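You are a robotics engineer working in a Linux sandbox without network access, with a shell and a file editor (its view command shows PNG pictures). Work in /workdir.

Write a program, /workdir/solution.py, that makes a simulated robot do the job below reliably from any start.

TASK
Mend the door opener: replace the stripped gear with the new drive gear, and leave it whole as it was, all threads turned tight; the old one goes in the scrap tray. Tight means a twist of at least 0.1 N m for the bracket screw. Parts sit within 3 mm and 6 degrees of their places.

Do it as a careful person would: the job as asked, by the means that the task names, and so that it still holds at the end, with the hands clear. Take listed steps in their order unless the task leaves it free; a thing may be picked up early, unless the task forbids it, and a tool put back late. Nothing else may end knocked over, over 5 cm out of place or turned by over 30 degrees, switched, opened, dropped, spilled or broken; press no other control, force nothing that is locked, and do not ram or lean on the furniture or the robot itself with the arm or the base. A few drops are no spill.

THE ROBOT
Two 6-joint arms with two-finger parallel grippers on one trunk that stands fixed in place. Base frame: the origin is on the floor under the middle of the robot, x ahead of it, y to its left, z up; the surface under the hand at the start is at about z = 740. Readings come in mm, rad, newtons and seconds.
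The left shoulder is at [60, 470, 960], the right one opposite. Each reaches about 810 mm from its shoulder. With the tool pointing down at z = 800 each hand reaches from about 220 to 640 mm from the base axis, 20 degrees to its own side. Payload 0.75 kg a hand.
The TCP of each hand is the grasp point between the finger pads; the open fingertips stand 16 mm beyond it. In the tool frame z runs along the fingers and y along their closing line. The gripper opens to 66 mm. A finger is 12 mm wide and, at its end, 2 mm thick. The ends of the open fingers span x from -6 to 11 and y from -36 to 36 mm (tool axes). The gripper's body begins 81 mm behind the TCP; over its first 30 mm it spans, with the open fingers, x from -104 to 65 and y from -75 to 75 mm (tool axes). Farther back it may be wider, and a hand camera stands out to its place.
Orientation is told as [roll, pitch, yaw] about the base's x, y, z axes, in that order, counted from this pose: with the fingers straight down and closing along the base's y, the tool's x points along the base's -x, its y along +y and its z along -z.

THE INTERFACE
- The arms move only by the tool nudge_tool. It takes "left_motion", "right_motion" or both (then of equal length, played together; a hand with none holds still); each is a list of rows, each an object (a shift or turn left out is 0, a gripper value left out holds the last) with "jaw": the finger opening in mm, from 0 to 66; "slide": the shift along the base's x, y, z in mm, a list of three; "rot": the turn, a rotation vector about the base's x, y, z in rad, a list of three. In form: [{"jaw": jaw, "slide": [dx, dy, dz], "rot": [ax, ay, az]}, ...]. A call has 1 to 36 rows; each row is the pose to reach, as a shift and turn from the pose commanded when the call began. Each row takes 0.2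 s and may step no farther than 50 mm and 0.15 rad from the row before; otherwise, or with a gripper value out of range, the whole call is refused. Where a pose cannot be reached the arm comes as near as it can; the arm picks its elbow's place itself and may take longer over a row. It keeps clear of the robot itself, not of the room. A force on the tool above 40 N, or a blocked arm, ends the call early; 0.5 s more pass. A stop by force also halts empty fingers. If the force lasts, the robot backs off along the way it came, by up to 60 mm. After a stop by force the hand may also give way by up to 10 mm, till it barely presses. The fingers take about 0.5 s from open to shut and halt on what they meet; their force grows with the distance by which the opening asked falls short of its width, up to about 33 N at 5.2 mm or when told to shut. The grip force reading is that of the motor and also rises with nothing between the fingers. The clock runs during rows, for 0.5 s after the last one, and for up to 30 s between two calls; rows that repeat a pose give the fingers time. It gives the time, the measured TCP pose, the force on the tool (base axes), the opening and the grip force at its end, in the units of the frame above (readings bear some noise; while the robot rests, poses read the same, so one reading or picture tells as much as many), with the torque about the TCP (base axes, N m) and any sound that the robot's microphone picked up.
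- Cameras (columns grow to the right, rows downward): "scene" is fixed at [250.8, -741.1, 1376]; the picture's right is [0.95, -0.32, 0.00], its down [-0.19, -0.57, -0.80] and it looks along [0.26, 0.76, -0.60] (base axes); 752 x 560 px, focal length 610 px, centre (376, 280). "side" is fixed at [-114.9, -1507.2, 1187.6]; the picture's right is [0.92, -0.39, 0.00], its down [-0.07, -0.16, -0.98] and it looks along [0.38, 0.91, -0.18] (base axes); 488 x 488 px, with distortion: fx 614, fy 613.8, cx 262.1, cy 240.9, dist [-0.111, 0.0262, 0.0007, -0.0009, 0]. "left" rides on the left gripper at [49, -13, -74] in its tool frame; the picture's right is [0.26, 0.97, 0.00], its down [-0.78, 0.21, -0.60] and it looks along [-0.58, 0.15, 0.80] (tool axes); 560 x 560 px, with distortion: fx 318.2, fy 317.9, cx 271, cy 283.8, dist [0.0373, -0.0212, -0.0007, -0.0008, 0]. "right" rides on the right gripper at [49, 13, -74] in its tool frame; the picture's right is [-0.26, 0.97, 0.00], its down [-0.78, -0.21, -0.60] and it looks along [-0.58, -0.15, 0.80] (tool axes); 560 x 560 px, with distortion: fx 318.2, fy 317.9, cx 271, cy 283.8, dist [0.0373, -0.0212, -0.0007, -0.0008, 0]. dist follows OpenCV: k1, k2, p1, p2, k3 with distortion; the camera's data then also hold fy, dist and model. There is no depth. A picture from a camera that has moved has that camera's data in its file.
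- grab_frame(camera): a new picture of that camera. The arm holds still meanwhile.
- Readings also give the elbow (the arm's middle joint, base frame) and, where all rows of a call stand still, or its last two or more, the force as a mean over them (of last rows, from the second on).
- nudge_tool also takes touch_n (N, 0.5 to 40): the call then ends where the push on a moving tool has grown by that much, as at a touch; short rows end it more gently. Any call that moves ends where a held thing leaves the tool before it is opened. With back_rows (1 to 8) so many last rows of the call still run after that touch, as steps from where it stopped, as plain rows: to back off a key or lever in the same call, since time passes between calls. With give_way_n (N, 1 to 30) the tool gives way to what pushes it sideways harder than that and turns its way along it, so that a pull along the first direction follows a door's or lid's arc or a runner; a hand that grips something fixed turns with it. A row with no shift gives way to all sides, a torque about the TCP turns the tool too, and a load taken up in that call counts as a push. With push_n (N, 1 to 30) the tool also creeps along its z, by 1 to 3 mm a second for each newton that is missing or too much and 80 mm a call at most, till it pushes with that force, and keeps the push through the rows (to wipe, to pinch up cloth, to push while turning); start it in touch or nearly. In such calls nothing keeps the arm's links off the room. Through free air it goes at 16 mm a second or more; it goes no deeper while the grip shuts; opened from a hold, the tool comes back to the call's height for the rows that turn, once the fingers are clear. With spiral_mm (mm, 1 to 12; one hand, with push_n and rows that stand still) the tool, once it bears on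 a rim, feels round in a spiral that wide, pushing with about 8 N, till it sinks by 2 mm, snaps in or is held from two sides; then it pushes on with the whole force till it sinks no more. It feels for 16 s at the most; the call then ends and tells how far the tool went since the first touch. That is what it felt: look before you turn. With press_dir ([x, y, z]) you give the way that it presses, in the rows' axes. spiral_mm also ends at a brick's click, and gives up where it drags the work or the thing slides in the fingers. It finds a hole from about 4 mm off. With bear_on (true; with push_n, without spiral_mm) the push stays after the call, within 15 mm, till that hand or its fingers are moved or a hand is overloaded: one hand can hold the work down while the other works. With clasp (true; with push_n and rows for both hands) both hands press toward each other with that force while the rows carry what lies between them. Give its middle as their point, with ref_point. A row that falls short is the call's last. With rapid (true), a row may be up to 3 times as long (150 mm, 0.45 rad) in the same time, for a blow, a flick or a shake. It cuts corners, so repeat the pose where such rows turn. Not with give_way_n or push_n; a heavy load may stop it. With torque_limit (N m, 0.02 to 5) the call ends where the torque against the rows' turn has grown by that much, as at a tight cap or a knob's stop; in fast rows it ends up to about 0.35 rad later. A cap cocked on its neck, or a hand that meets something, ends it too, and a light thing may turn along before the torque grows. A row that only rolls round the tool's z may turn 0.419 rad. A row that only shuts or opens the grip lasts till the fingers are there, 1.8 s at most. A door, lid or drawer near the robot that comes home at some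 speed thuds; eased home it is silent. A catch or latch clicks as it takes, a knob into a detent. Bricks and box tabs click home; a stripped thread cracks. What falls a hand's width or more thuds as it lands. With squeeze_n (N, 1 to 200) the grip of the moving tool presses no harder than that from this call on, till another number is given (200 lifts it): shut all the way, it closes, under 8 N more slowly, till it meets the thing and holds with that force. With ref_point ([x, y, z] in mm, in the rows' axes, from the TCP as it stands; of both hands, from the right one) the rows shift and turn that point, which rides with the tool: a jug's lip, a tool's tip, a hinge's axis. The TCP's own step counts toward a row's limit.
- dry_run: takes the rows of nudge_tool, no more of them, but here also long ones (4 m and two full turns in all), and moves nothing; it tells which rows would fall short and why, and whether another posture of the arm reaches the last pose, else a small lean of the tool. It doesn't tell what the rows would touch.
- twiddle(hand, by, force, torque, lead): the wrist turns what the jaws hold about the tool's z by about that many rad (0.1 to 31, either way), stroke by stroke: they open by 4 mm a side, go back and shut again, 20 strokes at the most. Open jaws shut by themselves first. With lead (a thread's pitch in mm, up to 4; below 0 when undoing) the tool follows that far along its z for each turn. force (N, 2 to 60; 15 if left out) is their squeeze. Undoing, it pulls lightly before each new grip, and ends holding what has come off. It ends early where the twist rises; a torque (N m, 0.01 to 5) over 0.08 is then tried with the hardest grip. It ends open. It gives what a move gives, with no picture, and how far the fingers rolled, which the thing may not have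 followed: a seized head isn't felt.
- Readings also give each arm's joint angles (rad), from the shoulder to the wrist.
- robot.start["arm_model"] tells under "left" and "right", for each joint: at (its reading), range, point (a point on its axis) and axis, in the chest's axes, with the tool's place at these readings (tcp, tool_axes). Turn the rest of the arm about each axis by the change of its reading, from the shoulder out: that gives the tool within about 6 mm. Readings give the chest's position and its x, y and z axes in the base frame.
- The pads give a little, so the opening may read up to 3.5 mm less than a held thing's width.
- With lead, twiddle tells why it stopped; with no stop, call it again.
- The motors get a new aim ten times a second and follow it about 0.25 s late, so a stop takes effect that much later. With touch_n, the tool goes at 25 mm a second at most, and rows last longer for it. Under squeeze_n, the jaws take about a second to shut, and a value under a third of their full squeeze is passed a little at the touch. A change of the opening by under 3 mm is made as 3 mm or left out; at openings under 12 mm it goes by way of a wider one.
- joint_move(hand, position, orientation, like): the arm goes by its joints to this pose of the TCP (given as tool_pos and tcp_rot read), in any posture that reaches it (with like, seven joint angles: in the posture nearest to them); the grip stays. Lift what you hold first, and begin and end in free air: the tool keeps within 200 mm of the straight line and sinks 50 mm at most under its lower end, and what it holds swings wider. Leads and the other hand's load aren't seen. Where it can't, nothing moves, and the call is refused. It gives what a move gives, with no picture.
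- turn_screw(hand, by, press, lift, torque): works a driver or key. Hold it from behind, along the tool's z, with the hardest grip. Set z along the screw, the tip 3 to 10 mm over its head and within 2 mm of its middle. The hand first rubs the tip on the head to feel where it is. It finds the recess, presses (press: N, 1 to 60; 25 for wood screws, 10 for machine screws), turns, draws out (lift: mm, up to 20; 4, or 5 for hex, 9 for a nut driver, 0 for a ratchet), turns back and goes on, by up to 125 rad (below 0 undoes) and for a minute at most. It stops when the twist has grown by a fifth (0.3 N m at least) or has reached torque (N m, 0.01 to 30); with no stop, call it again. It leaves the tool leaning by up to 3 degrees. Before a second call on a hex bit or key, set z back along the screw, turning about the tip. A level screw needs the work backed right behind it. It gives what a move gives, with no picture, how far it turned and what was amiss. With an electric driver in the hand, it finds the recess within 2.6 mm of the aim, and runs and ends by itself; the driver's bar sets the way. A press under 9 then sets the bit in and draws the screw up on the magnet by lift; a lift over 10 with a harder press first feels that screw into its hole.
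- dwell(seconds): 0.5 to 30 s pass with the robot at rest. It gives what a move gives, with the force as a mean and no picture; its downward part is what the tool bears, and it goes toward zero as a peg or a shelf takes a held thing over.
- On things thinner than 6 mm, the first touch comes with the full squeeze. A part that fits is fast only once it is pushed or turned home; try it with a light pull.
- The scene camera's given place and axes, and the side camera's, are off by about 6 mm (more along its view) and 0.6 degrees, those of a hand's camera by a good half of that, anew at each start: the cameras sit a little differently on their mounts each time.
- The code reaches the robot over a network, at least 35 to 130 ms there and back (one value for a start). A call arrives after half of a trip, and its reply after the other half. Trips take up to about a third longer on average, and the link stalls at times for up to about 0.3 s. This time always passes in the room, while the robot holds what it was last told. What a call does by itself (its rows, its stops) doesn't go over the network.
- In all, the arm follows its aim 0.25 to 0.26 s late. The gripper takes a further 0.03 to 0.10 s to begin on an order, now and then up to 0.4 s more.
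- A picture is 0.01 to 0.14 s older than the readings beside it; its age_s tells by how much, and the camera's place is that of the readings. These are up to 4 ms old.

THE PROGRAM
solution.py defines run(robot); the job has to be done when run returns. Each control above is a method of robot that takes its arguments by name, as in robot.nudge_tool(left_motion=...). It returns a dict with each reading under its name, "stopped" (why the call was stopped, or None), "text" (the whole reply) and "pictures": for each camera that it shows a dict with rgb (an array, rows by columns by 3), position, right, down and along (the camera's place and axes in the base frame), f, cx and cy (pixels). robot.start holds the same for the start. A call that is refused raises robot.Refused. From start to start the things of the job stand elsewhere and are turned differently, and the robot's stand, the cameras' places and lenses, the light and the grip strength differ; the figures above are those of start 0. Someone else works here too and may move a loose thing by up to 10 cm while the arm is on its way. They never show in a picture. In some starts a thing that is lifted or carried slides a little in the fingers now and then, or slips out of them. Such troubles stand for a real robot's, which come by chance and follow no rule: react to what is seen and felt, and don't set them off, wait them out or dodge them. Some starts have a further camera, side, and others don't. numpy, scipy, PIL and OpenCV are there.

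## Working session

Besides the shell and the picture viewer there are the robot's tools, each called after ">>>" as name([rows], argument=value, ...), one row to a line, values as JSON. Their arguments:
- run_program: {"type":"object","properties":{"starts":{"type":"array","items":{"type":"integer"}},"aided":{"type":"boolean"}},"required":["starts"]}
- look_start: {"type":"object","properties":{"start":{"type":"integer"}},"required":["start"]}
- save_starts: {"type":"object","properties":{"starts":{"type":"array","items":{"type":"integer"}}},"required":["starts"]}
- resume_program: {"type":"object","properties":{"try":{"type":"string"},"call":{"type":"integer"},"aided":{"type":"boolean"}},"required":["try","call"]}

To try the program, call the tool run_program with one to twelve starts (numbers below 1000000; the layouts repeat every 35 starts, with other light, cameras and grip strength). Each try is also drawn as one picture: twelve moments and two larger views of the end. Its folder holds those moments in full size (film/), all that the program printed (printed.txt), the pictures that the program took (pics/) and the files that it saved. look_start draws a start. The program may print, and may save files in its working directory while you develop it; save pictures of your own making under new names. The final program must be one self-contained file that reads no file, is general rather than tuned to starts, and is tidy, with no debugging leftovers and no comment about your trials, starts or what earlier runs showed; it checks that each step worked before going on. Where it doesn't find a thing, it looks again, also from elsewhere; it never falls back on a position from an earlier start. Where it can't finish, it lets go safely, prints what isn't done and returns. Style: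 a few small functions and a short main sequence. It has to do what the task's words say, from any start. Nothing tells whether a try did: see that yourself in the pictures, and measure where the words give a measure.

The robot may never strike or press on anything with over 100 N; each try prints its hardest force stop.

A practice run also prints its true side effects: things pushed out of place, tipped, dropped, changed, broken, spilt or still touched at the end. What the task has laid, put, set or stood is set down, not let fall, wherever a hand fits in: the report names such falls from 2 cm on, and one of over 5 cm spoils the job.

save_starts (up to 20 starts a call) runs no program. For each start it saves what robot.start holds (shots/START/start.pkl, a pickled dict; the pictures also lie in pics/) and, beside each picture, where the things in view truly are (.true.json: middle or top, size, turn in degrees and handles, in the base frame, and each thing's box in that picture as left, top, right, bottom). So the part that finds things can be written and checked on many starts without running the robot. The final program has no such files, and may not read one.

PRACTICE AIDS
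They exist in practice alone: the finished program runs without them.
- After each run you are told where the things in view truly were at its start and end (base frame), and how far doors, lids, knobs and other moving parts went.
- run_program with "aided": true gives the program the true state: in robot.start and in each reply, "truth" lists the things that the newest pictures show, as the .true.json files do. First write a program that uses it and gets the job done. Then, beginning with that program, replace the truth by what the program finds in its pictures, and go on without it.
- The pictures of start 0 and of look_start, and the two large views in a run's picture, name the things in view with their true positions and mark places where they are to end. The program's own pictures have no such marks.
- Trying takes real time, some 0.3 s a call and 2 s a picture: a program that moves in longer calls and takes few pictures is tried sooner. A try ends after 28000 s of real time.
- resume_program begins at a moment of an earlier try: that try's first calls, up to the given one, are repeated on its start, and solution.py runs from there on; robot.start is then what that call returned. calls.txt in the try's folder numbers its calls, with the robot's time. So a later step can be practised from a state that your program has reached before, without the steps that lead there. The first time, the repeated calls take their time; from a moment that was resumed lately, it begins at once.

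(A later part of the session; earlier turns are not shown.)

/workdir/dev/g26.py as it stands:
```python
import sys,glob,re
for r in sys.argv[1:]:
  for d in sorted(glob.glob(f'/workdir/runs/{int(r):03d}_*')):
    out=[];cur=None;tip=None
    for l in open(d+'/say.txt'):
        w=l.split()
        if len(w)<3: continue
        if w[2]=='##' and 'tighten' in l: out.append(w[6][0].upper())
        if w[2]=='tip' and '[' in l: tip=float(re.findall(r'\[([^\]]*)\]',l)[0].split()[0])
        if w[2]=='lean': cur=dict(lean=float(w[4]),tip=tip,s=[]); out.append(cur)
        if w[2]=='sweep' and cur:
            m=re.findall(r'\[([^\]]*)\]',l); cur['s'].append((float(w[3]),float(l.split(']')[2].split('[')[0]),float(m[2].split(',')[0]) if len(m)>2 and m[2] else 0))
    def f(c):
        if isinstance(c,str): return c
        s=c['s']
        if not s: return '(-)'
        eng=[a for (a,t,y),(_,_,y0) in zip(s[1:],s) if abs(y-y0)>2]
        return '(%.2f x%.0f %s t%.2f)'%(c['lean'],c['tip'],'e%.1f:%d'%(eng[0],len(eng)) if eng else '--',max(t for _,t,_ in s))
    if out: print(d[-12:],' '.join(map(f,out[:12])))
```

>>> run_program(starts=[374,375,376,377,378,379,380,381,382,383,384,369], aided=true)

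```text
start 374: the program ran to its end; ended at 1425 s after 890 calls; force stops 1, the hardest at 40 N; side effects: none; picture: runs/081_start374/film.png
truly, at the start (base frame, mm): new drive gear middle [466.0, 219.0, 755.0], turned 119.0 degrees; bearing bracket middle [400.0, -40.0, 818.0], turned -90.0 degrees; chain sprocket middle [400.0, -40.0, 833.0], turned -90.0 degrees; bracket screw middle [400.0, 18.0, 811.0], turned -90.0 degrees; bracket screw middle [400.0, -98.0, 811.0], turned -90.0 degrees; shaft cap middle [400.0, -40.0, 851.0], turned -90.0 degrees; stripped gear middle [400.0, -40.0, 789.0], turned -90.0 degrees; scrap tray inside top [484.0, -276.0, 744.0], turned 28.0 degrees; cross screwdriver middle [350.0, -308.0, 848.0], turned -83.0 degrees; screw block middle [321.0, -252.0, 775.0], turned -65.0 degrees; scrap tray middle [484.0, -276.0, 754.0], turned -62.0 degrees
truly, at the end (base frame, mm): new drive gear middle [400.0, -40.0, 789.0], turned 128.0 degrees; bearing bracket middle [400.0, -40.0, 818.0], turned -90.0 degrees; chain sprocket middle [400.0, -40.0, 833.0], turned -92.0 degrees; bracket screw middle [400.0, 18.0, 811.0], turned 17.0 degrees; bracket screw middle [400.0, -98.0, 811.0], turned -119.0 degrees; shaft cap middle [400.0, -40.0, 851.0], turned -71.0 degrees; stripped gear middle [486.0, -277.0, 759.0], turned -159.0 degrees; scrap tray inside top [484.0, -276.0, 744.0], turned 28.0 degrees; cross screwdriver middle [347.0, -306.0, 848.0], turned -55.0 degrees; screw block middle [322.0, -252.0, 775.0], turned -65.0 degrees; scrap tray middle [484.0, -276.0, 754.0], turned -62.0 degrees
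 890  1425 ## end 17 cpu 33.25

start 375: the program ran to its end; ended at 1522 s after 937 calls; force stops 0; side effects: none; picture: runs/081_start375/film.png
truly, at the start (base frame, mm): new drive gear middle [492.0, 149.0, 755.0], turned -155.0 degrees; bearing bracket middle [350.0, -90.0, 818.0], turned -90.0 degrees; chain sprocket middle [350.0, -90.0, 833.0], turned -90.0 degrees; bracket screw middle [350.0, -32.0, 811.0], turned -90.0 degrees; bracket screw middle [350.0, -148.0, 811.0], turned -90.0 degrees; shaft cap middle [350.0, -90.0, 851.0], turned -90.0 degrees; stripped gear middle [350.0, -90.0, 789.0], turned -90.0 degrees; scrap tray inside top [498.0, -344.0, 744.0], turned 18.0 degrees; cross screwdriver middle [307.0, -377.0, 848.0], turned -129.0 degrees; screw block middle [326.0, -316.0, 775.0], turned -111.0 degrees; scrap tray middle [498.0, -344.0, 754.0], turned -72.0 degrees; leaflet middle [705.0, -1.0, 873.0], turned -79.0 degrees
truly, at the end (base frame, mm): new drive gear middle [350.0, -90.0, 789.0], turned -145.0 degrees; bearing bracket middle [350.0, -90.0, 818.0], turned -90.0 degrees; chain sprocket middle [350.0, -90.0, 833.0], turned -93.0 degrees; bracket screw middle [350.0, -32.0, 811.0], turned -104.0 degrees; bracket screw middle [350.0, -148.0, 811.0], turned -113.0 degrees; shaft cap middle [350.0, -90.0, 851.0], turned -91.0 degrees; stripped gear middle [505.0, -334.0, 759.0], turned 180.0 degrees; scrap tray inside top [499.0, -344.0, 744.0], turned 18.0 degrees; cross screwdriver middle [304.0, -381.0, 848.0], turned 164.0 degrees; screw block middle [326.0, -316.0, 775.0], turned -111.0 degrees; scrap tray middle [499.0, -344.0, 754.0], turned -72.0 degrees
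 937  1522 ## end 17 cpu 36.43

start 376: the program ran to its end; ended at 1559 s after 943 calls; force stops 2, the hardest at 40 N; side effects: none; picture: runs/081_start376/film.png
truly, at the start (base frame, mm): new drive gear middle [585.0, 292.0, 755.0], turned 28.0 degrees; bearing bracket middle [450.0, 10.0, 818.0], turned -90.0 degrees; chain sprocket middle [450.0, 10.0, 833.0], turned -90.0 degrees; bracket screw middle [450.0, 68.0, 811.0], turned -90.0 degrees; bracket screw middle [450.0, -48.0, 811.0], turned -90.0 degrees; shaft cap middle [450.0, 10.0, 851.0], turned -90.0 degrees; stripped gear middle [450.0, 10.0, 789.0], turned -90.0 degrees; scrap tray inside top [578.0, -189.0, 744.0], turned -7.0 degrees; cross screwdriver middle [398.0, -365.0, 848.0], turned -110.0 degrees; screw block middle [397.0, -301.0, 775.0], turned -92.0 degrees; scrap tray middle [578.0, -189.0, 754.0], turned -97.0 degrees
truly, at the end (base frame, mm): new drive gear middle [450.0, 10.0, 789.0], turned -4.0 degrees; bearing bracket middle [450.0, 10.0, 818.0], turned -91.0 degrees; chain sprocket middle [450.0, 10.0, 833.0], turned -87.0 degrees; bracket screw middle [450.0, 68.0, 811.0], turned -145.0 degrees; bracket screw middle [450.0, -48.0, 811.0], turned -125.0 degrees; shaft cap middle [450.0, 10.0, 851.0], turned -88.0 degrees; stripped gear middle [587.0, -190.0, 759.0], turned -107.0 degrees; scrap tray inside top [578.0, -189.0, 744.0], turned -6.0 degrees; cross screwdriver middle [392.0, -366.0, 848.0], turned -38.0 degrees; screw block middle [397.0, -301.0, 775.0], turned -91.0 degrees
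 943  1559 ## end 17 cpu 39.02

start 377: the program ran to its end; ended at 1508 s after 911 calls; force stops 0; side effects: none; picture: runs/081_start377/film.png
truly, at the start (base frame, mm): new drive gear middle [517.0, -20.0, 755.0], turned 92.0 degrees; bearing bracket middle [350.0, -40.0, 818.0], turned -90.0 degrees; chain sprocket middle [350.0, -40.0, 833.0], turned -90.0 degrees; bracket screw middle [350.0, 18.0, 811.0], turned -90.0 degrees; bracket screw middle [350.0, -98.0, 811.0], turned -90.0 degrees; shaft cap middle [350.0, -40.0, 851.0], turned -90.0 degrees; stripped gear middle [350.0, -40.0, 789.0], turned -90.0 degrees; scrap tray inside top [491.0, -242.0, 744.0], turned 26.0 degrees; cross screwdriver middle [321.0, -385.0, 848.0], turned -118.0 degrees; screw block middle [329.0, -322.0, 775.0], turned -100.0 degrees; scrap tray middle [491.0, -242.0, 754.0], turned -64.0 degrees
truly, at the end (base frame, mm): new drive gear middle [350.0, -40.0, 789.0], turned 101.0 degrees; bearing bracket middle [350.0, -40.0, 818.0], turned -91.0 degrees; chain sprocket middle [350.0, -40.0, 833.0], turned -89.0 degrees; bracket screw middle [350.0, 18.0, 811.0], turned -153.0 degrees; bracket screw middle [350.0, -98.0, 811.0], turned 179.0 degrees; shaft cap middle [350.0, -40.0, 851.0], turned -90.0 degrees; stripped gear middle [495.0, -239.0, 759.0], turned -159.0 degrees; scrap tray inside top [491.0, -242.0, 744.0], turned 26.0 degrees; cross screwdriver middle [317.0, -382.0, 848.0], turned -84.0 degrees; screw block middle [328.0, -322.0, 775.0], turned -100.0 degrees; scrap tray middle [491.0, -242.0, 754.0], turned -64.0 degrees
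 911  1508 ## end 17 cpu 42.74

start 378: the program ran to its end; ended at 1512 s after 902 calls; force stops 1, the hardest at 40 N; side effects: none; picture: runs/081_start378/film.png
truly, at the start (base frame, mm): new drive gear middle [504.0, 326.0, 755.0], turned -130.0 degrees; bearing bracket middle [450.0, -40.0, 818.0], turned -90.0 degrees; chain sprocket middle [450.0, -40.0, 833.0], turned -90.0 degrees; bracket screw middle [450.0, 18.0, 811.0], turned -90.0 degrees; bracket screw middle [450.0, -98.0, 811.0], turned -90.0 degrees; shaft cap middle [450.0, -40.0, 851.0], turned -90.0 degrees; stripped gear middle [450.0, -40.0, 789.0], turned -90.0 degrees; scrap tray inside top [551.0, -258.0, 744.0], turned 15.0 degrees; cross screwdriver middle [424.0, -420.0, 848.0], turned -81.0 degrees; screw block middle [393.0, -365.0, 775.0], turned -63.0 degrees; scrap tray middle [551.0, -258.0, 754.0], turned -75.0 degrees
truly, at the end (base frame, mm): new drive gear middle [450.0, -40.0, 789.0], turned -158.0 degrees; bearing bracket middle [450.0, -40.0, 818.0], turned -91.0 degrees; chain sprocket middle [450.0, -40.0, 833.0], turned -95.0 degrees; bracket screw middle [450.0, 18.0, 811.0], turned -139.0 degrees; bracket screw middle [450.0, -98.0, 811.0], turned -146.0 degrees; shaft cap middle [450.0, -40.0, 851.0], turned -95.0 degrees; stripped gear middle [553.0, -257.0, 759.0], turned -155.0 degrees; scrap tray inside top [551.0, -258.0, 744.0], turned 15.0 degrees; cross screwdriver middle [419.0, -422.0, 848.0], turned -29.0 degrees; screw block middle [393.0, -365.0, 775.0], turned -62.0 degrees; scrap tray middle [551.0, -258.0, 754.0], turned -75.0 degrees
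 902  1512 ## end 17 cpu 32.48

start 379: the program ran to its end; ended at 1423 s after 892 calls; force stops 1, the hardest at 40 N; side effects: none; picture: runs/081_start379/film.png
truly, at the start (base frame, mm): new drive gear middle [683.0, 300.0, 755.0], turned 117.0 degrees; bearing bracket middle [400.0, 10.0, 818.0], turned -90.0 degrees; chain sprocket middle [400.0, 10.0, 833.0], turned -90.0 degrees; bracket screw middle [400.0, 68.0, 811.0], turned -90.0 degrees; bracket screw middle [400.0, -48.0, 811.0], turned -90.0 degrees; shaft cap middle [400.0, 10.0, 851.0], turned -90.0 degrees; stripped gear middle [400.0, 10.0, 789.0], turned -90.0 degrees; scrap tray inside top [473.0, -228.0, 744.0], turned -1.0 degrees; cross screwdriver middle [302.0, -296.0, 848.0], turned -108.0 degrees; screw block middle [300.0, -233.0, 775.0], turned -90.0 degrees; scrap tray middle [473.0, -228.0, 754.0], turned -91.0 degrees
truly, at the end (base frame, mm): new drive gear middle [401.0, 10.0, 789.0], turned 37.0 degrees; bearing bracket middle [400.0, 10.0, 818.0], turned -91.0 degrees; chain sprocket middle [400.0, 10.0, 833.0], turned -91.0 degrees; bracket screw middle [400.0, 68.0, 811.0], turned -139.0 degrees; bracket screw middle [400.0, -48.0, 811.0], turned -119.0 degrees; shaft cap middle [400.0, 10.0, 851.0], turned -92.0 degrees; stripped gear middle [492.0, -225.0, 759.0], turned -132.0 degrees; scrap tray inside top [476.0, -227.0, 744.0], turned -1.0 degrees; cross screwdriver middle [301.0, -297.0, 848.0], turned -103.0 degrees; screw block middle [299.0, -233.0, 775.0], turned -91.0 degrees; scrap tray middle [476.0, -227.0, 754.0], turned -91.0 degrees
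 892  1423 ## end 17 cpu 36.58

start 380: the program ran to its end; ended at 1416 s after 880 calls; force stops 0; side effects: none; picture: runs/081_start380/film.png
truly, at the start (base frame, mm): new drive gear middle [554.0, 169.0, 755.0], turned -107.0 degrees; bearing bracket middle [400.0, -40.0, 818.0], turned -90.0 degrees; chain sprocket middle [400.0, -40.0, 833.0], turned -90.0 degrees; bracket screw middle [400.0, 18.0, 811.0], turned -90.0 degrees; bracket screw middle [400.0, -98.0, 811.0], turned -90.0 degrees; shaft cap middle [400.0, -40.0, 851.0], turned -90.0 degrees; stripped gear middle [400.0, -40.0, 789.0], turned -90.0 degrees; scrap tray inside top [527.0, -282.0, 744.0], turned -5.0 degrees; cross screwdriver middle [383.0, -379.0, 848.0], turned -74.0 degrees; screw block middle [346.0, -329.0, 775.0], turned -56.0 degrees; scrap tray middle [527.0, -282.0, 754.0], turned -95.0 degrees
truly, at the end (base frame, mm): new drive gear middle [400.0, -40.0, 789.0], turned -71.0 degrees; bearing bracket middle [400.0, -41.0, 818.0], turned -90.0 degrees; chain sprocket middle [400.0, -40.0, 833.0], turned -94.0 degrees; bracket screw middle [400.0, 18.0, 811.0], turned -137.0 degrees; bracket screw middle [400.0, -98.0, 811.0], turned -120.0 degrees; shaft cap middle [400.0, -40.0, 851.0], turned -69.0 degrees; stripped gear middle [530.0, -274.0, 759.0], turned -160.0 degrees; scrap tray inside top [527.0, -282.0, 744.0], turned -5.0 degrees; cross screwdriver middle [379.0, -379.0, 848.0], turned -42.0 degrees; screw block middle [346.0, -329.0, 775.0], turned -56.0 degrees; scrap tray middle [527.0, -282.0, 754.0], turned -95.0 degrees
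 880  1416 ## end 17 cpu 32.10

start 381: the program ran to its end; ended at 1518 s after 968 calls; force stops 1, the hardest at 40 N; side effects: none; picture: runs/081_start381/film.png
truly, at the start (base frame, mm): new drive gear middle [530.0, 378.0, 755.0], turned 179.0 degrees; bearing bracket middle [400.0, 10.0, 818.0], turned -90.0 degrees; chain sprocket middle [400.0, 10.0, 833.0], turned -90.0 degrees; bracket screw middle [400.0, 68.0, 811.0], turned -90.0 degrees; bracket screw middle [400.0, -48.0, 811.0], turned -90.0 degrees; shaft cap middle [400.0, 10.0, 851.0], turned -90.0 degrees; stripped gear middle [400.0, 10.0, 789.0], turned -90.0 degrees; scrap tray inside top [429.0, -247.0, 744.0], turned -2.0 degrees; cross screwdriver middle [320.0, -327.0, 848.0], turned -99.0 degrees; screw block middle [307.0, -265.0, 775.0], turned -81.0 degrees; scrap tray middle [429.0, -247.0, 754.0], turned -92.0 degrees
truly, at the end (base frame, mm): new drive gear middle [400.0, 10.0, 789.0], turned 98.0 degrees; bearing bracket middle [400.0, 11.0, 818.0], turned -91.0 degrees; chain sprocket middle [400.0, 10.0, 833.0], turned -90.0 degrees; bracket screw middle [400.0, 68.0, 811.0], turned 137.0 degrees; shaft cap middle [400.0, 10.0, 851.0], turned -91.0 degrees; stripped gear middle [442.0, -255.0, 759.0], turned -135.0 degrees; scrap tray inside top [430.0, -247.0, 744.0], turned -1.0 degrees; cross screwdriver middle [318.0, -331.0, 848.0], turned -35.0 degrees; screw block middle [307.0, -265.0, 775.0], turned -80.0 degrees; scrap tray middle [430.0, -247.0, 754.0], turned -91.0 degrees
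 968  1518 ## end 17 cpu 45.77

start 382: the program ran to its end; ended at 1533 s after 907 calls; force stops 0; side effects: none; picture: runs/081_start382/film.png
truly, at the start (base frame, mm): new drive gear middle [612.0, 176.0, 755.0], turned 76.0 degrees; bearing bracket middle [450.0, 60.0, 818.0], turned -90.0 degrees; chain sprocket middle [450.0, 60.0, 833.0], turned -90.0 degrees; bracket screw middle [450.0, 118.0, 811.0], turned -90.0 degrees; bracket screw middle [450.0, 2.0, 811.0], turned -90.0 degrees; shaft cap middle [450.0, 60.0, 851.0], turned -90.0 degrees; stripped gear middle [450.0, 60.0, 789.0], turned -90.0 degrees; scrap tray inside top [674.0, -151.0, 744.0], turned -35.0 degrees; cross screwdriver middle [349.0, -235.0, 848.0], turned -121.0 degrees; screw block middle [360.0, -173.0, 775.0], turned -103.0 degrees; scrap tray middle [674.0, -151.0, 754.0], turned -125.0 degrees
truly, at the end (base frame, mm): new drive gear middle [450.0, 60.0, 789.0], turned 36.0 degrees; bearing bracket middle [450.0, 60.0, 818.0], turned -89.0 degrees; chain sprocket middle [450.0, 60.0, 833.0], turned -83.0 degrees; bracket screw middle [450.0, 118.0, 811.0], turned -133.0 degrees; bracket screw middle [450.0, 2.0, 811.0], turned -161.0 degrees; shaft cap middle [450.0, 60.0, 851.0], turned -87.0 degrees; stripped gear middle [678.0, -146.0, 759.0], turned -116.0 degrees; scrap tray inside top [674.0, -151.0, 744.0], turned -35.0 degrees; cross screwdriver middle [343.0, -233.0, 848.0], turned -69.0 degrees; screw block middle [360.0, -173.0, 775.0], turned -103.0 degrees
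 907  1533 ## end 17 cpu 34.96

start 383: the program ran to its end; ended at 1561 s after 996 calls; force stops 0; side effects: none; picture: runs/081_start383/film.png
truly, at the start (base frame, mm): new drive gear middle [669.0, 333.0, 755.0], turned -54.0 degrees; bearing bracket middle [450.0, 60.0, 818.0], turned -90.0 degrees; chain sprocket middle [450.0, 60.0, 833.0], turned -90.0 degrees; bracket screw middle [450.0, 118.0, 811.0], turned -90.0 degrees; bracket screw middle [450.0, 2.0, 811.0], turned -90.0 degrees; shaft cap middle [450.0, 60.0, 851.0], turned -90.0 degrees; stripped gear middle [450.0, 60.0, 789.0], turned -90.0 degrees; scrap tray inside top [526.0, -141.0, 744.0], turned -33.0 degrees; cross screwdriver middle [385.0, -234.0, 848.0], turned -76.0 degrees; screw block middle [349.0, -182.0, 775.0], turned -58.0 degrees; scrap tray middle [526.0, -141.0, 754.0], turned -123.0 degrees
truly, at the end (base frame, mm): new drive gear middle [450.0, 60.0, 789.0], turned -89.0 degrees; bearing bracket middle [450.0, 59.0, 818.0], turned -89.0 degrees; chain sprocket middle [450.0, 60.0, 833.0], turned -81.0 degrees; bracket screw middle [450.0, 118.0, 811.0], turned -147.0 degrees; shaft cap middle [450.0, 60.0, 851.0], turned -82.0 degrees; stripped gear middle [527.0, -140.0, 759.0], turned -69.0 degrees; scrap tray inside top [526.0, -141.0, 744.0], turned -33.0 degrees; cross screwdriver middle [380.0, -235.0, 848.0], turned -27.0 degrees; screw block middle [349.0, -182.0, 775.0], turned -58.0 degrees
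 996  1560 ## end 17 cpu 35.37

start 384: the program ran to its end; ended at 1484 s after 940 calls; force stops 0; side effects: opn driver is still touched; picture: runs/081_start384/film.png
truly, at the start (base frame, mm): new drive gear middle [514.0, 344.0, 755.0], turned -29.0 degrees; bearing bracket middle [450.0, 60.0, 818.0], turned -90.0 degrees; chain sprocket middle [450.0, 60.0, 833.0], turned -90.0 degrees; bracket screw middle [450.0, 118.0, 811.0], turned -90.0 degrees; bracket screw middle [450.0, 2.0, 811.0], turned -90.0 degrees; shaft cap middle [450.0, 60.0, 851.0], turned -90.0 degrees; stripped gear middle [450.0, 60.0, 789.0], turned -90.0 degrees; scrap tray inside top [582.0, -211.0, 744.0], turned -14.0 degrees; cross screwdriver middle [389.0, -311.0, 848.0], turned -80.0 degrees; screw block middle [357.0, -257.0, 775.0], turned -62.0 degrees; scrap tray middle [582.0, -211.0, 754.0], turned -104.0 degrees
truly, at the end (base frame, mm): new drive gear middle [450.0, 60.0, 789.0], turned -102.0 degrees; bearing bracket middle [450.0, 61.0, 818.0], turned -91.0 degrees; chain sprocket middle [310.0, -24.0, 748.0], turned -105.0 degrees; bracket screw middle [450.0, 118.0, 811.0], turned -87.0 degrees; bracket screw middle [450.0, 2.0, 811.0], turned -139.0 degrees; shaft cap middle [336.0, 59.0, 748.0], turned -99.0 degrees; stripped gear middle [585.0, -208.0, 759.0], turned -117.0 degrees; scrap tray inside top [582.0, -211.0, 744.0], turned -14.0 degrees; cross screwdriver middle [312.0, -340.0, 948.0], turned -79.0 degrees; screw block middle [357.0, -257.0, 775.0], turned -62.0 degrees; scrap tray middle [582.0, -211.0, 754.0], turned -104.0 degrees
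<run_path>.Failed: the tip of the screwdriver was not seen
 940  1484 ## FAILED in 13

start 369: the program ran to its end; ended at 1606 s after 962 calls; force stops 0; side effects: none; picture: runs/081_start369/film.png
truly, at the start (base frame, mm): new drive gear middle [603.0, 188.0, 755.0], turned 148.0 degrees; bearing bracket middle [450.0, 60.0, 818.0], turned -90.0 degrees; chain sprocket middle [450.0, 60.0, 833.0], turned -90.0 degrees; bracket screw middle [450.0, 118.0, 811.0], turned -90.0 degrees; bracket screw middle [450.0, 2.0, 811.0], turned -90.0 degrees; shaft cap middle [450.0, 60.0, 851.0], turned -90.0 degrees; stripped gear middle [450.0, 60.0, 789.0], turned -90.0 degrees; scrap tray inside top [586.0, -123.0, 744.0], turned -8.0 degrees; cross screwdriver middle [447.0, -215.0, 848.0], turned -94.0 degrees; screw block middle [428.0, -154.0, 775.0], turned -76.0 degrees; scrap tray middle [586.0, -123.0, 754.0], turned -98.0 degrees
truly, at the end (base frame, mm): new drive gear middle [450.0, 60.0, 789.0], turned 109.0 degrees; bearing bracket middle [450.0, 61.0, 818.0], turned -91.0 degrees; chain sprocket middle [450.0, 60.0, 833.0], turned -84.0 degrees; bracket screw middle [450.0, 118.0, 811.0], turned -114.0 degrees; bracket screw middle [450.0, 2.0, 811.0], turned -180.0 degrees; shaft cap middle [450.0, 60.0, 851.0], turned -86.0 degrees; stripped gear middle [588.0, -120.0, 759.0], turned -82.0 degrees; scrap tray inside top [586.0, -123.0, 744.0], turned -8.0 degrees; cross screwdriver middle [441.0, -218.0, 848.0], turned -24.0 degrees; screw block middle [428.0, -155.0, 775.0], turned -76.0 degrees
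 962  1606 ## end 17 cpu 35.37
```

```bash
cd /workdir/dev; python3 sm.py 81; python3 h2.py 81 | grep step; python3 g26.py 81 | cut -c1-220; sed -n '/## 13/,$p' /workdir/runs/081_start384/say.txt | grep -v "locate\|route" | head -40 | cut -c1-150; grep "tip\|driver" /workdir/runs/081_start384/say.txt | head -20 | cut -c1-150
```

```text
081_start369 ## end 17 rocks 5:2 6:8 sweeps 2
    [6] 352 STOP True [432.64 45.02 900.33] 28.9; [6] 355 STOP True [428.77 42.45 895.61] 28.9; [13] 818 the screwdriver block was not seen x2; [14] 863 SLIP; [14] 864 the sprocket is not in the hand
081_start374 ## end 17 rocks 8:2 sweeps 2
    [5] 311 FORCE; [5] 312 the right arm was stopped on its way
081_start375 ## end 17 rocks 6:1 sweeps 2
    [7] 434 the new gear does not go down
081_start376 ## end 17 rocks 6:6 sweeps 2
    [7] 425 the new gear does not go down; [9] 628 FORCE; [10] 741 FORCE
081_start377 ## end 17 rocks  sweeps 2
081_start378 ## end 17 rocks 5:2 8:3 sweeps 2
    [9] 605 FORCE
081_start379 ## end 17 rocks 5:1 6:6 sweeps 2
    [10] 696 FORCE
081_start380 ## end 17 rocks  sweeps 2
081_start381 ## end 17 rocks 6:7 sweeps 2
    [7] 441 SLIP; [7] 442 the left arm was stopped on its way; [9] 666 FORCE
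081_start382 ## end 17 rocks 1:1 sweeps 2
081_start383 ## end 17 rocks 8:1 sweeps 3
081_start384 ## FAILED in rocks 6:2 sweeps 4
    [13] 859 the tip of the screwdriver was not seen x7; [13]  Failed: the tip of the screwdriver was not seen
step 7 12 xy pct [0.6 0.9 1.1 2.1] z [-4.6 -3.2 -1.6] iters [7. 9.]
step 8 12 xy pct [0.6 0.9 1.3 1.5] z [-5.6 -1.8 -0.4] iters [ 9.  10.9]
step 13 11 xy pct [1.5 2.3 2.6 2.8] z [-7.3 -6.6 -5.1] iters [5. 6.]
step 14 11 xy pct [0.5 0.8 1.2 1.5] z [-4.5 -2.1 -1.1] iters [7. 8.]
step 15 11 xy pct [0.6 1.  1.1 1.3] z [-3.2 -2.1 -0.5] iters [6. 9.]
081_start369 R (0.00 x57 e0.8:5 t0.37) L (0.11 x58 e0.2:4 t0.30)
081_start374 R (0.00 x51 e0.5:6 t0.43) L (0.00 x51 e-0.3:6 t0.38)
081_start375 R (0.00 x58 e0.5:5 t0.41) L (0.00 x54 e0.6:6 t0.45)
081_start376 R (0.00 x59 e0.6:7 t0.42) L (0.02 x59 e0.8:14 t0.32)
081_start377 R (0.00 x58 e-1.0:3 t0.34) L (0.00 x61 e0.8:4 t0.33)
081_start378 R (0.00 x54 e-0.1:5 t0.40) L (0.00 x53 e-0.1:5 t0.40)
081_start379 R (0.00 x55 e0.2:5 t0.36) L (0.00 x53 e0.8:14 t0.35)
081_start380 R (0.00 x57 e0.3:5 t0.45) L (0.00 x55 e0.1:5 t0.38)
081_start381 R (0.00 x53 e0.5:5 t0.38) L (0.00 x54 e-0.2:4 t0.45)
081_start382 R (0.00 x56 e-0.4:5 t0.47) L (0.17 x57 e0.0:5 t0.31)
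081_start383 R (0.00 x55 e0.8:17 t0.36) L (0.24 x55 e-0.3:2 t0.16) (0.23 x56 e-0.4:3 t0.31)
081_start384 R (0.00 x53 e-0.1:4 t0.36) L (0.16 x55 e-0.6:1 t0.07) (0.16 x56 -- t0.11) (0.11 x66 e-0.6:5 t0.42)
 845  1386 ## 13 put the screwdriver back
 853  1398 dark [225.59   3.54] [12  8] 0.5254096
 859  1403 dark [225.59   3.54] [12  8] 0.5253658
 859  1403 MISSED the tip of the screwdriver was not seen
 865  1407 dark [225.61   3.39] [11  7] 0.50068736
 871  1412 dark [225.2    3.67] [12  8] 0.5176754
 871  1412 MISSED the tip of the screwdriver was not seen
 880  1425 dark [225.33   3.43] [10  8] 0.5189799
 886  1430 dark [225.35   3.38] [10  8] 0.5190173
 886  1430 MISSED the tip of the screwdriver was not seen
 892  1434 dark [225.54   3.16] [10  7] 0.5306803
 898  1439 dark [225.54   3.16] [10  7] 0.53063047
 898  1439 MISSED the tip of the screwdriver was not seen
 907  1452 dark [224.88   4.21] [12 71] 0.5148293
 913  1457 dark [224.82   4.19] [12 71] 0.5118125
 913  1457 MISSED the tip of the screwdriver was not seen
 919  1461 dark [224.75   4.55] [13 71] 0.49625778
 925  1466 dark [224.67   4.58] [12 71] 0.48788223
 925  1466 MISSED the tip of the screwdriver was not seen
 934  1479 dark [223.79   5.33] [20 71] 0.6175344
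 940  1484 dark [221.88   5.6 ] [19 71] 0.6380569
 940  1484 MISSED the tip of the screwdriver was not seen
 940  1484 Traceback (most recent call last):
  File "solution.py", line 1444, in attempt
    return action(bench, *arguments)
  File "solution.py", line 1397, in return_driver
    stand_driver(bench.holder())
    ~~~~~~~~~~~~^^^^^^^^^^^^^^^^
  File "solution.py", line 1374, in stand_driver
    view = hover(arm, level(apply(block.T @ HOLSTER, UP * 92), yaw) @ pose((-24 - 8 * driver.misses, 12, 0)))
  File "solution.py", line 1308, in hover
    raise Missed('the tip of the screwdriver was not seen')
<run_path>.Missed: the tip of the screwdriver was not seen

The above exception was the direct cause of the following exception:

Traceback (most recent call last):
  File "solution.py", line 1572, in run
    attempt(bench, action, *args)
    ~~~~~~~^^^^^^^^^^^^^^^^^^^^^^
```

```bash
cd /workdir/dev; wc -l p/*; cat p/h_driver.py
```

```text
  305 p/a_vision.py
  100 p/b_things.py
  342 p/c_arm.py
  126 p/d_bench.py
   75 p/e_move.py
  194 p/f_carry.py
   76 p/g_screws.py
  168 p/h_driver.py
  116 p/harness.py
   68 p/y_main.py
   23 p/z_run.py
 1593 total
# ---------------------------------------------------------------- tightening with the screwdriver

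HANDLE, BIT, SLANT, SWEEP, TIGHT = 132, 4.5, .43, .9, .27


def sight_driver(arm):
    """Look down on the block and note its place. Gives the screwdriver's axis if it stands there as expected."""
    block, driver = arm.bench.block, arm.bench.driver
    was = block.T
    arm.travel(arm.within_reach(was @ HOLSTER @ pose((0, 25, 260), pointing(0))))
    view = arm.view()
    T, good = block.search(view, TABLE, block.T, 130)
    say('block', gap_to(block.T, T)[:3], good); tell(arm.bench, 'screw block', 'screwdriver')  #D
    if good > .5:
        block.T = flat(T)
    else:
        arm.bench.find(block)
    driver.T = block.T @ HOLSTER
    ends = [P[:3, 3] - driver.T[:3, 3] for P in view.patches(yellow, driver.T[2, 3] + 195, (34, 34))]
    axis = min(ends, key=norm, default=np.full(3, 99))
    say('driver', axis)  #D
    if good < .5 or norm((block.T - was)[:2, 3]) > 25 or norm(axis[:2]) > 18:
        raise Missed('the screwdriver was not seen standing in its block')
    return axis


def take_driver(bench):
    """Draw the screwdriver out of its block, with the hand tilted against it. Gives the arm."""
    arm, driver = bench.nearest(bench.driver.T), bench.driver
    arm.jaw(64, 1)
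    axis, ahead = sight_driver(arm), heading(driver.T[:3, 3] - arm.shoulder)
    square = (heading(driver.T[:, 0]) - ahead + np.pi / 4) % (np.pi / 2) - np.pi / 4
    driver.T = pose(driver.T[:3, 3], turn(np.cross(UP, axis / norm(axis))) @ turn(UP * (ahead + square)))
    grip = pose(UP * HANDLE, pointing(0, SLANT)) @ pose((-2, 0, 0))
    hand = driver.T @ grip
    arm.go(raised(hand, 115))
    arm.go(hand, 12)
    arm.settle(hand, 1.5)
    arm.jaw(0, 3, squeeze_n=200)
    say('pinched', gap_to(hand, arm.true())[:3], arm.get('finger_gap'), arm.get('ft_force'))  #D
    driver.grip, driver.held = grip, inv(raised(grip, (arm.true() - hand)[2, 3]))
    arm.load, driver.places, driver.T = driver, [driver.T], None
    arm.go(raised(hand, 85), 8, free=False)
    say('lifted', gap_to(hand, arm.true())[:3], arm.get('finger_gap'), arm.get('ft_force'))  #D
    arm.check_grip()
    return arm


def dark_tip(views, u, span=36):
    """The upper end of the narrow patch near the pixel u that is dark in all these views, if there is one."""
    x, y = np.maximum(u - span, 0).astype(int)
    light = np.max([view.rgb[y:y + 2 * span, x:x + 2 * span, :3].max(2) for view in views], 0)
    sharp, soft = (cv2.GaussianBlur(light, (0, 0), sigma) for sigma in (1, 3))
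    around = cv2.morphologyEx(soft, cv2.MORPH_CLOSE, np.ones((21, 21)))
    at = np.unravel_index(np.argmin(soft / around), soft.shape)
    _, labels = cv2.connectedComponents((sharp < .7 * sharp[at] + .3 * around[at]).astype(np.uint8))
    patch = np.argwhere(labels == labels[at])[:, ::-1]
    end = patch[patch[:, 1] < patch[0, 1] + 12]
    say('dark', end.mean(0) + (x, y), np.ptp(patch, axis=0), soft[at] / around[at])  #D
    return end.mean(0) + (x, y) if np.ptp(end[:, 0]) < 17 and end[0, 1] > max(at[0] - 12, 0) and soft[at] < .8 * around[at] else None


def hover(arm, T):
    """Hold the screwdriver at the pose T and note how it sits in the fingers. Gives the last view."""
    driver, views = arm.load, []
    for shift in (14, 0, -14, 0):
        arm.travel(arm.within_reach(T @ pose((abs(shift) / 2, shift, abs(shift))) @ inv(driver.held), 2))
        views.append(arm.view())
        now, eye = arm.true() @ driver.held, views[-1].T[:3, 3]
        pinch, bit = apply(arm.true(), (2, 0, 0)), apply(now, UP * BIT)
        u = None if shift else dark_tip(views, views[-1].project(bit))
        if u is not None:
            ray = views[-1].ray(u)
            axis = pinch - eye - ray * ((bit - eye) @ now[:3, 2]) / (ray @ now[:3, 2])
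            driver.held = inv(arm.true()) @ pose(pinch, turn(np.cross(now[:3, 2], axis / norm(axis)))) @ pose(-pinch) @ now
            say('tip', driver.held[:3, 3], (arm.true() @ driver.held)[:3, 3]); tell(arm.bench, 'screwdriver')  #D
            return views[-1]
    raise Missed('the tip of the screwdriver was not seen')


def pinpoint(view, E, p):
    """Where the view shows the small round mark E that should lie at the point p."""
    T, good, _ = best_fit(fit(view, E, pose(p), p, spread(4, 4, .1, .01, .01, .01), guess, (5, 3, 2, 2))
                          for guess in sweep(view, E, pose(p), 15, 2, 2) + [pose(p)])
    say('pinpoint', T[:3, 3] - p, good)  #D
    return T[:3, 3] if good > .6 else p


def driving(arm, head, angle, height):
    """The screwdriver's pose over a head, leaning outward no more than the arm's reach needs."""
    for tilt in np.arange(0, .33, .01):
        T = pose(head, pointing(heading(head - arm.shoulder), tilt) @ DOWN) @ level((0, 0, 0), angle)
        if norm(arm.stretch(T @ inv(arm.load.held))) < 592:
            break
    return T @ pose(UP * height)


def drive(arm, head):
    """Bear down on a head and swing the hand round the tip. Tells whether the screw came tight."""
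    driver, twists, trim = arm.load, [0], np.zeros(3)
    for angle in np.arange(SWEEP, -SWEEP - .4, -.11):
        trim[2] = max((arm.true() @ driver.held)[2, 3] - head[2], -4)
        T = driving(arm, head + trim, angle, 0)
        arm.go(T @ inv(driver.held), free=False, bear=.025 + .04 * max(twists[-1], 0))
        arm.check_grip()
        trim[:2] += .4 * (head - (arm.true() @ driver.held)[:3, 3])[:2]
        twists.append(arm.get('moment') @ T[:3, 2])
        say('  sweep', angle, (arm.true() @ driver.held)[:3, 3] - head, arm.get('ft_force') @ T[:3, :3], twists[-1], [t['yaw'] for t in DEV.get('truth', []) if t['name'] == 'bracket screw' and abs(t['centre'][1] - head[1]) < 30])  #D
        tight = min(twists[-2:]) > TIGHT or twists[-1] > 1.6 * TIGHT
        if tight or angle < -SWEEP and twists[-1] < TIGHT / 2:
            break
    for height in range(20, 70, 10):
        arm.go(raised(driving(arm, head, angle + .08, 0), height) @ inv(driver.held), 6, free=False)
        say('  out', (arm.true() @ driver.held)[:3, 3] - head)  #D
        if (arm.true() @ driver.held)[2, 3] > head[2] + 10:
            return tight
    raise Failed('the screwdriver is caught in a screw')


def tighten(bench, name):
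    """Tighten a screw with the screwdriver, which is gripped anew when it has turned in the fingers."""
    driver, place = bench.driver, apply(bench.opener.T, SCREWS[name])
    for shift in 3 * SHIFTS:
        if bench.holder() and abs(lean(driver.held) - SLANT) > .13:
            return_driver(bench)
        arm = bench.holder() or take_driver(bench)
        view = hover(arm, driving(arm, apply(bench.opener.T, SCREWS['right']), SWEEP, 22))
        if name != 'right':
            arm.travel(driving(arm, place, SWEEP, 22) @ inv(driver.held))
            view = arm.view()
        head = pinpoint(view, HEAD, place) + shift
        say('lean', lean(driving(arm, head, SWEEP, 0)), lean(driving(arm, head, 0, 0)))  #D
        arm.go(driving(arm, head, SWEEP, 14) @ inv(driver.held))
        arm.land(driver.held[:3, 3], head, 4.5, 4)
        if drive(arm, head):
            return
    raise Failed(f'the {name} screw does not come tight')


def stand_driver(arm):
    """Lower the screwdriver into its hole and let go."""
    block, driver = arm.bench.block, arm.load
    yaw = heading(driver.places[0][:, 0])
    view = hover(arm, level(apply(block.T @ HOLSTER, UP * 92), yaw) @ pose((-24 - 8 * driver.misses, 12, 0)))
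    T, good = best_fit(block.fit(view, guess, (5, 5, 2), (.01, .01)) for guess in [block.T, *sweep(view, block.edges, block.T, 60)])
    say('block', gap_to(block.T, T)[:3], good)  #D
    if good < .45:
        raise Missed('the screwdriver block was not seen')
    block.T = flat(T)
    hole = pinpoint(view, HOLE, apply(block.T @ HOLSTER, UP * 65))
    hand = level(hole - UP * 65, yaw) @ inv(driver.held)
    arm.go(raised(hand, 82))
    arm.land(driver.held[:3, 3], hole + SHIFTS[driver.misses % 6], 6, 8)
    arm.ease(hand, -1)
    arm.press(hand, 5)
    say('stood', gap_to(hand, arm.true())[:3], arm.get('ft_force'))  #D
    if not -10 < arm.true()[2, 3] - hand[2, 3] < 15:
        arm.go(raised(hand, 90), 8, free=False)
        raise Missed('the screwdriver does not go into its block')
    arm.jaw(60)
    arm.load, driver.T = None, hand @ driver.held
    arm.go(raised(arm.true(), 115), 15, free=False)


def return_driver(bench):
    if bench.holder():
        stand_driver(bench.holder())
    sight_driver(bench.working)
```

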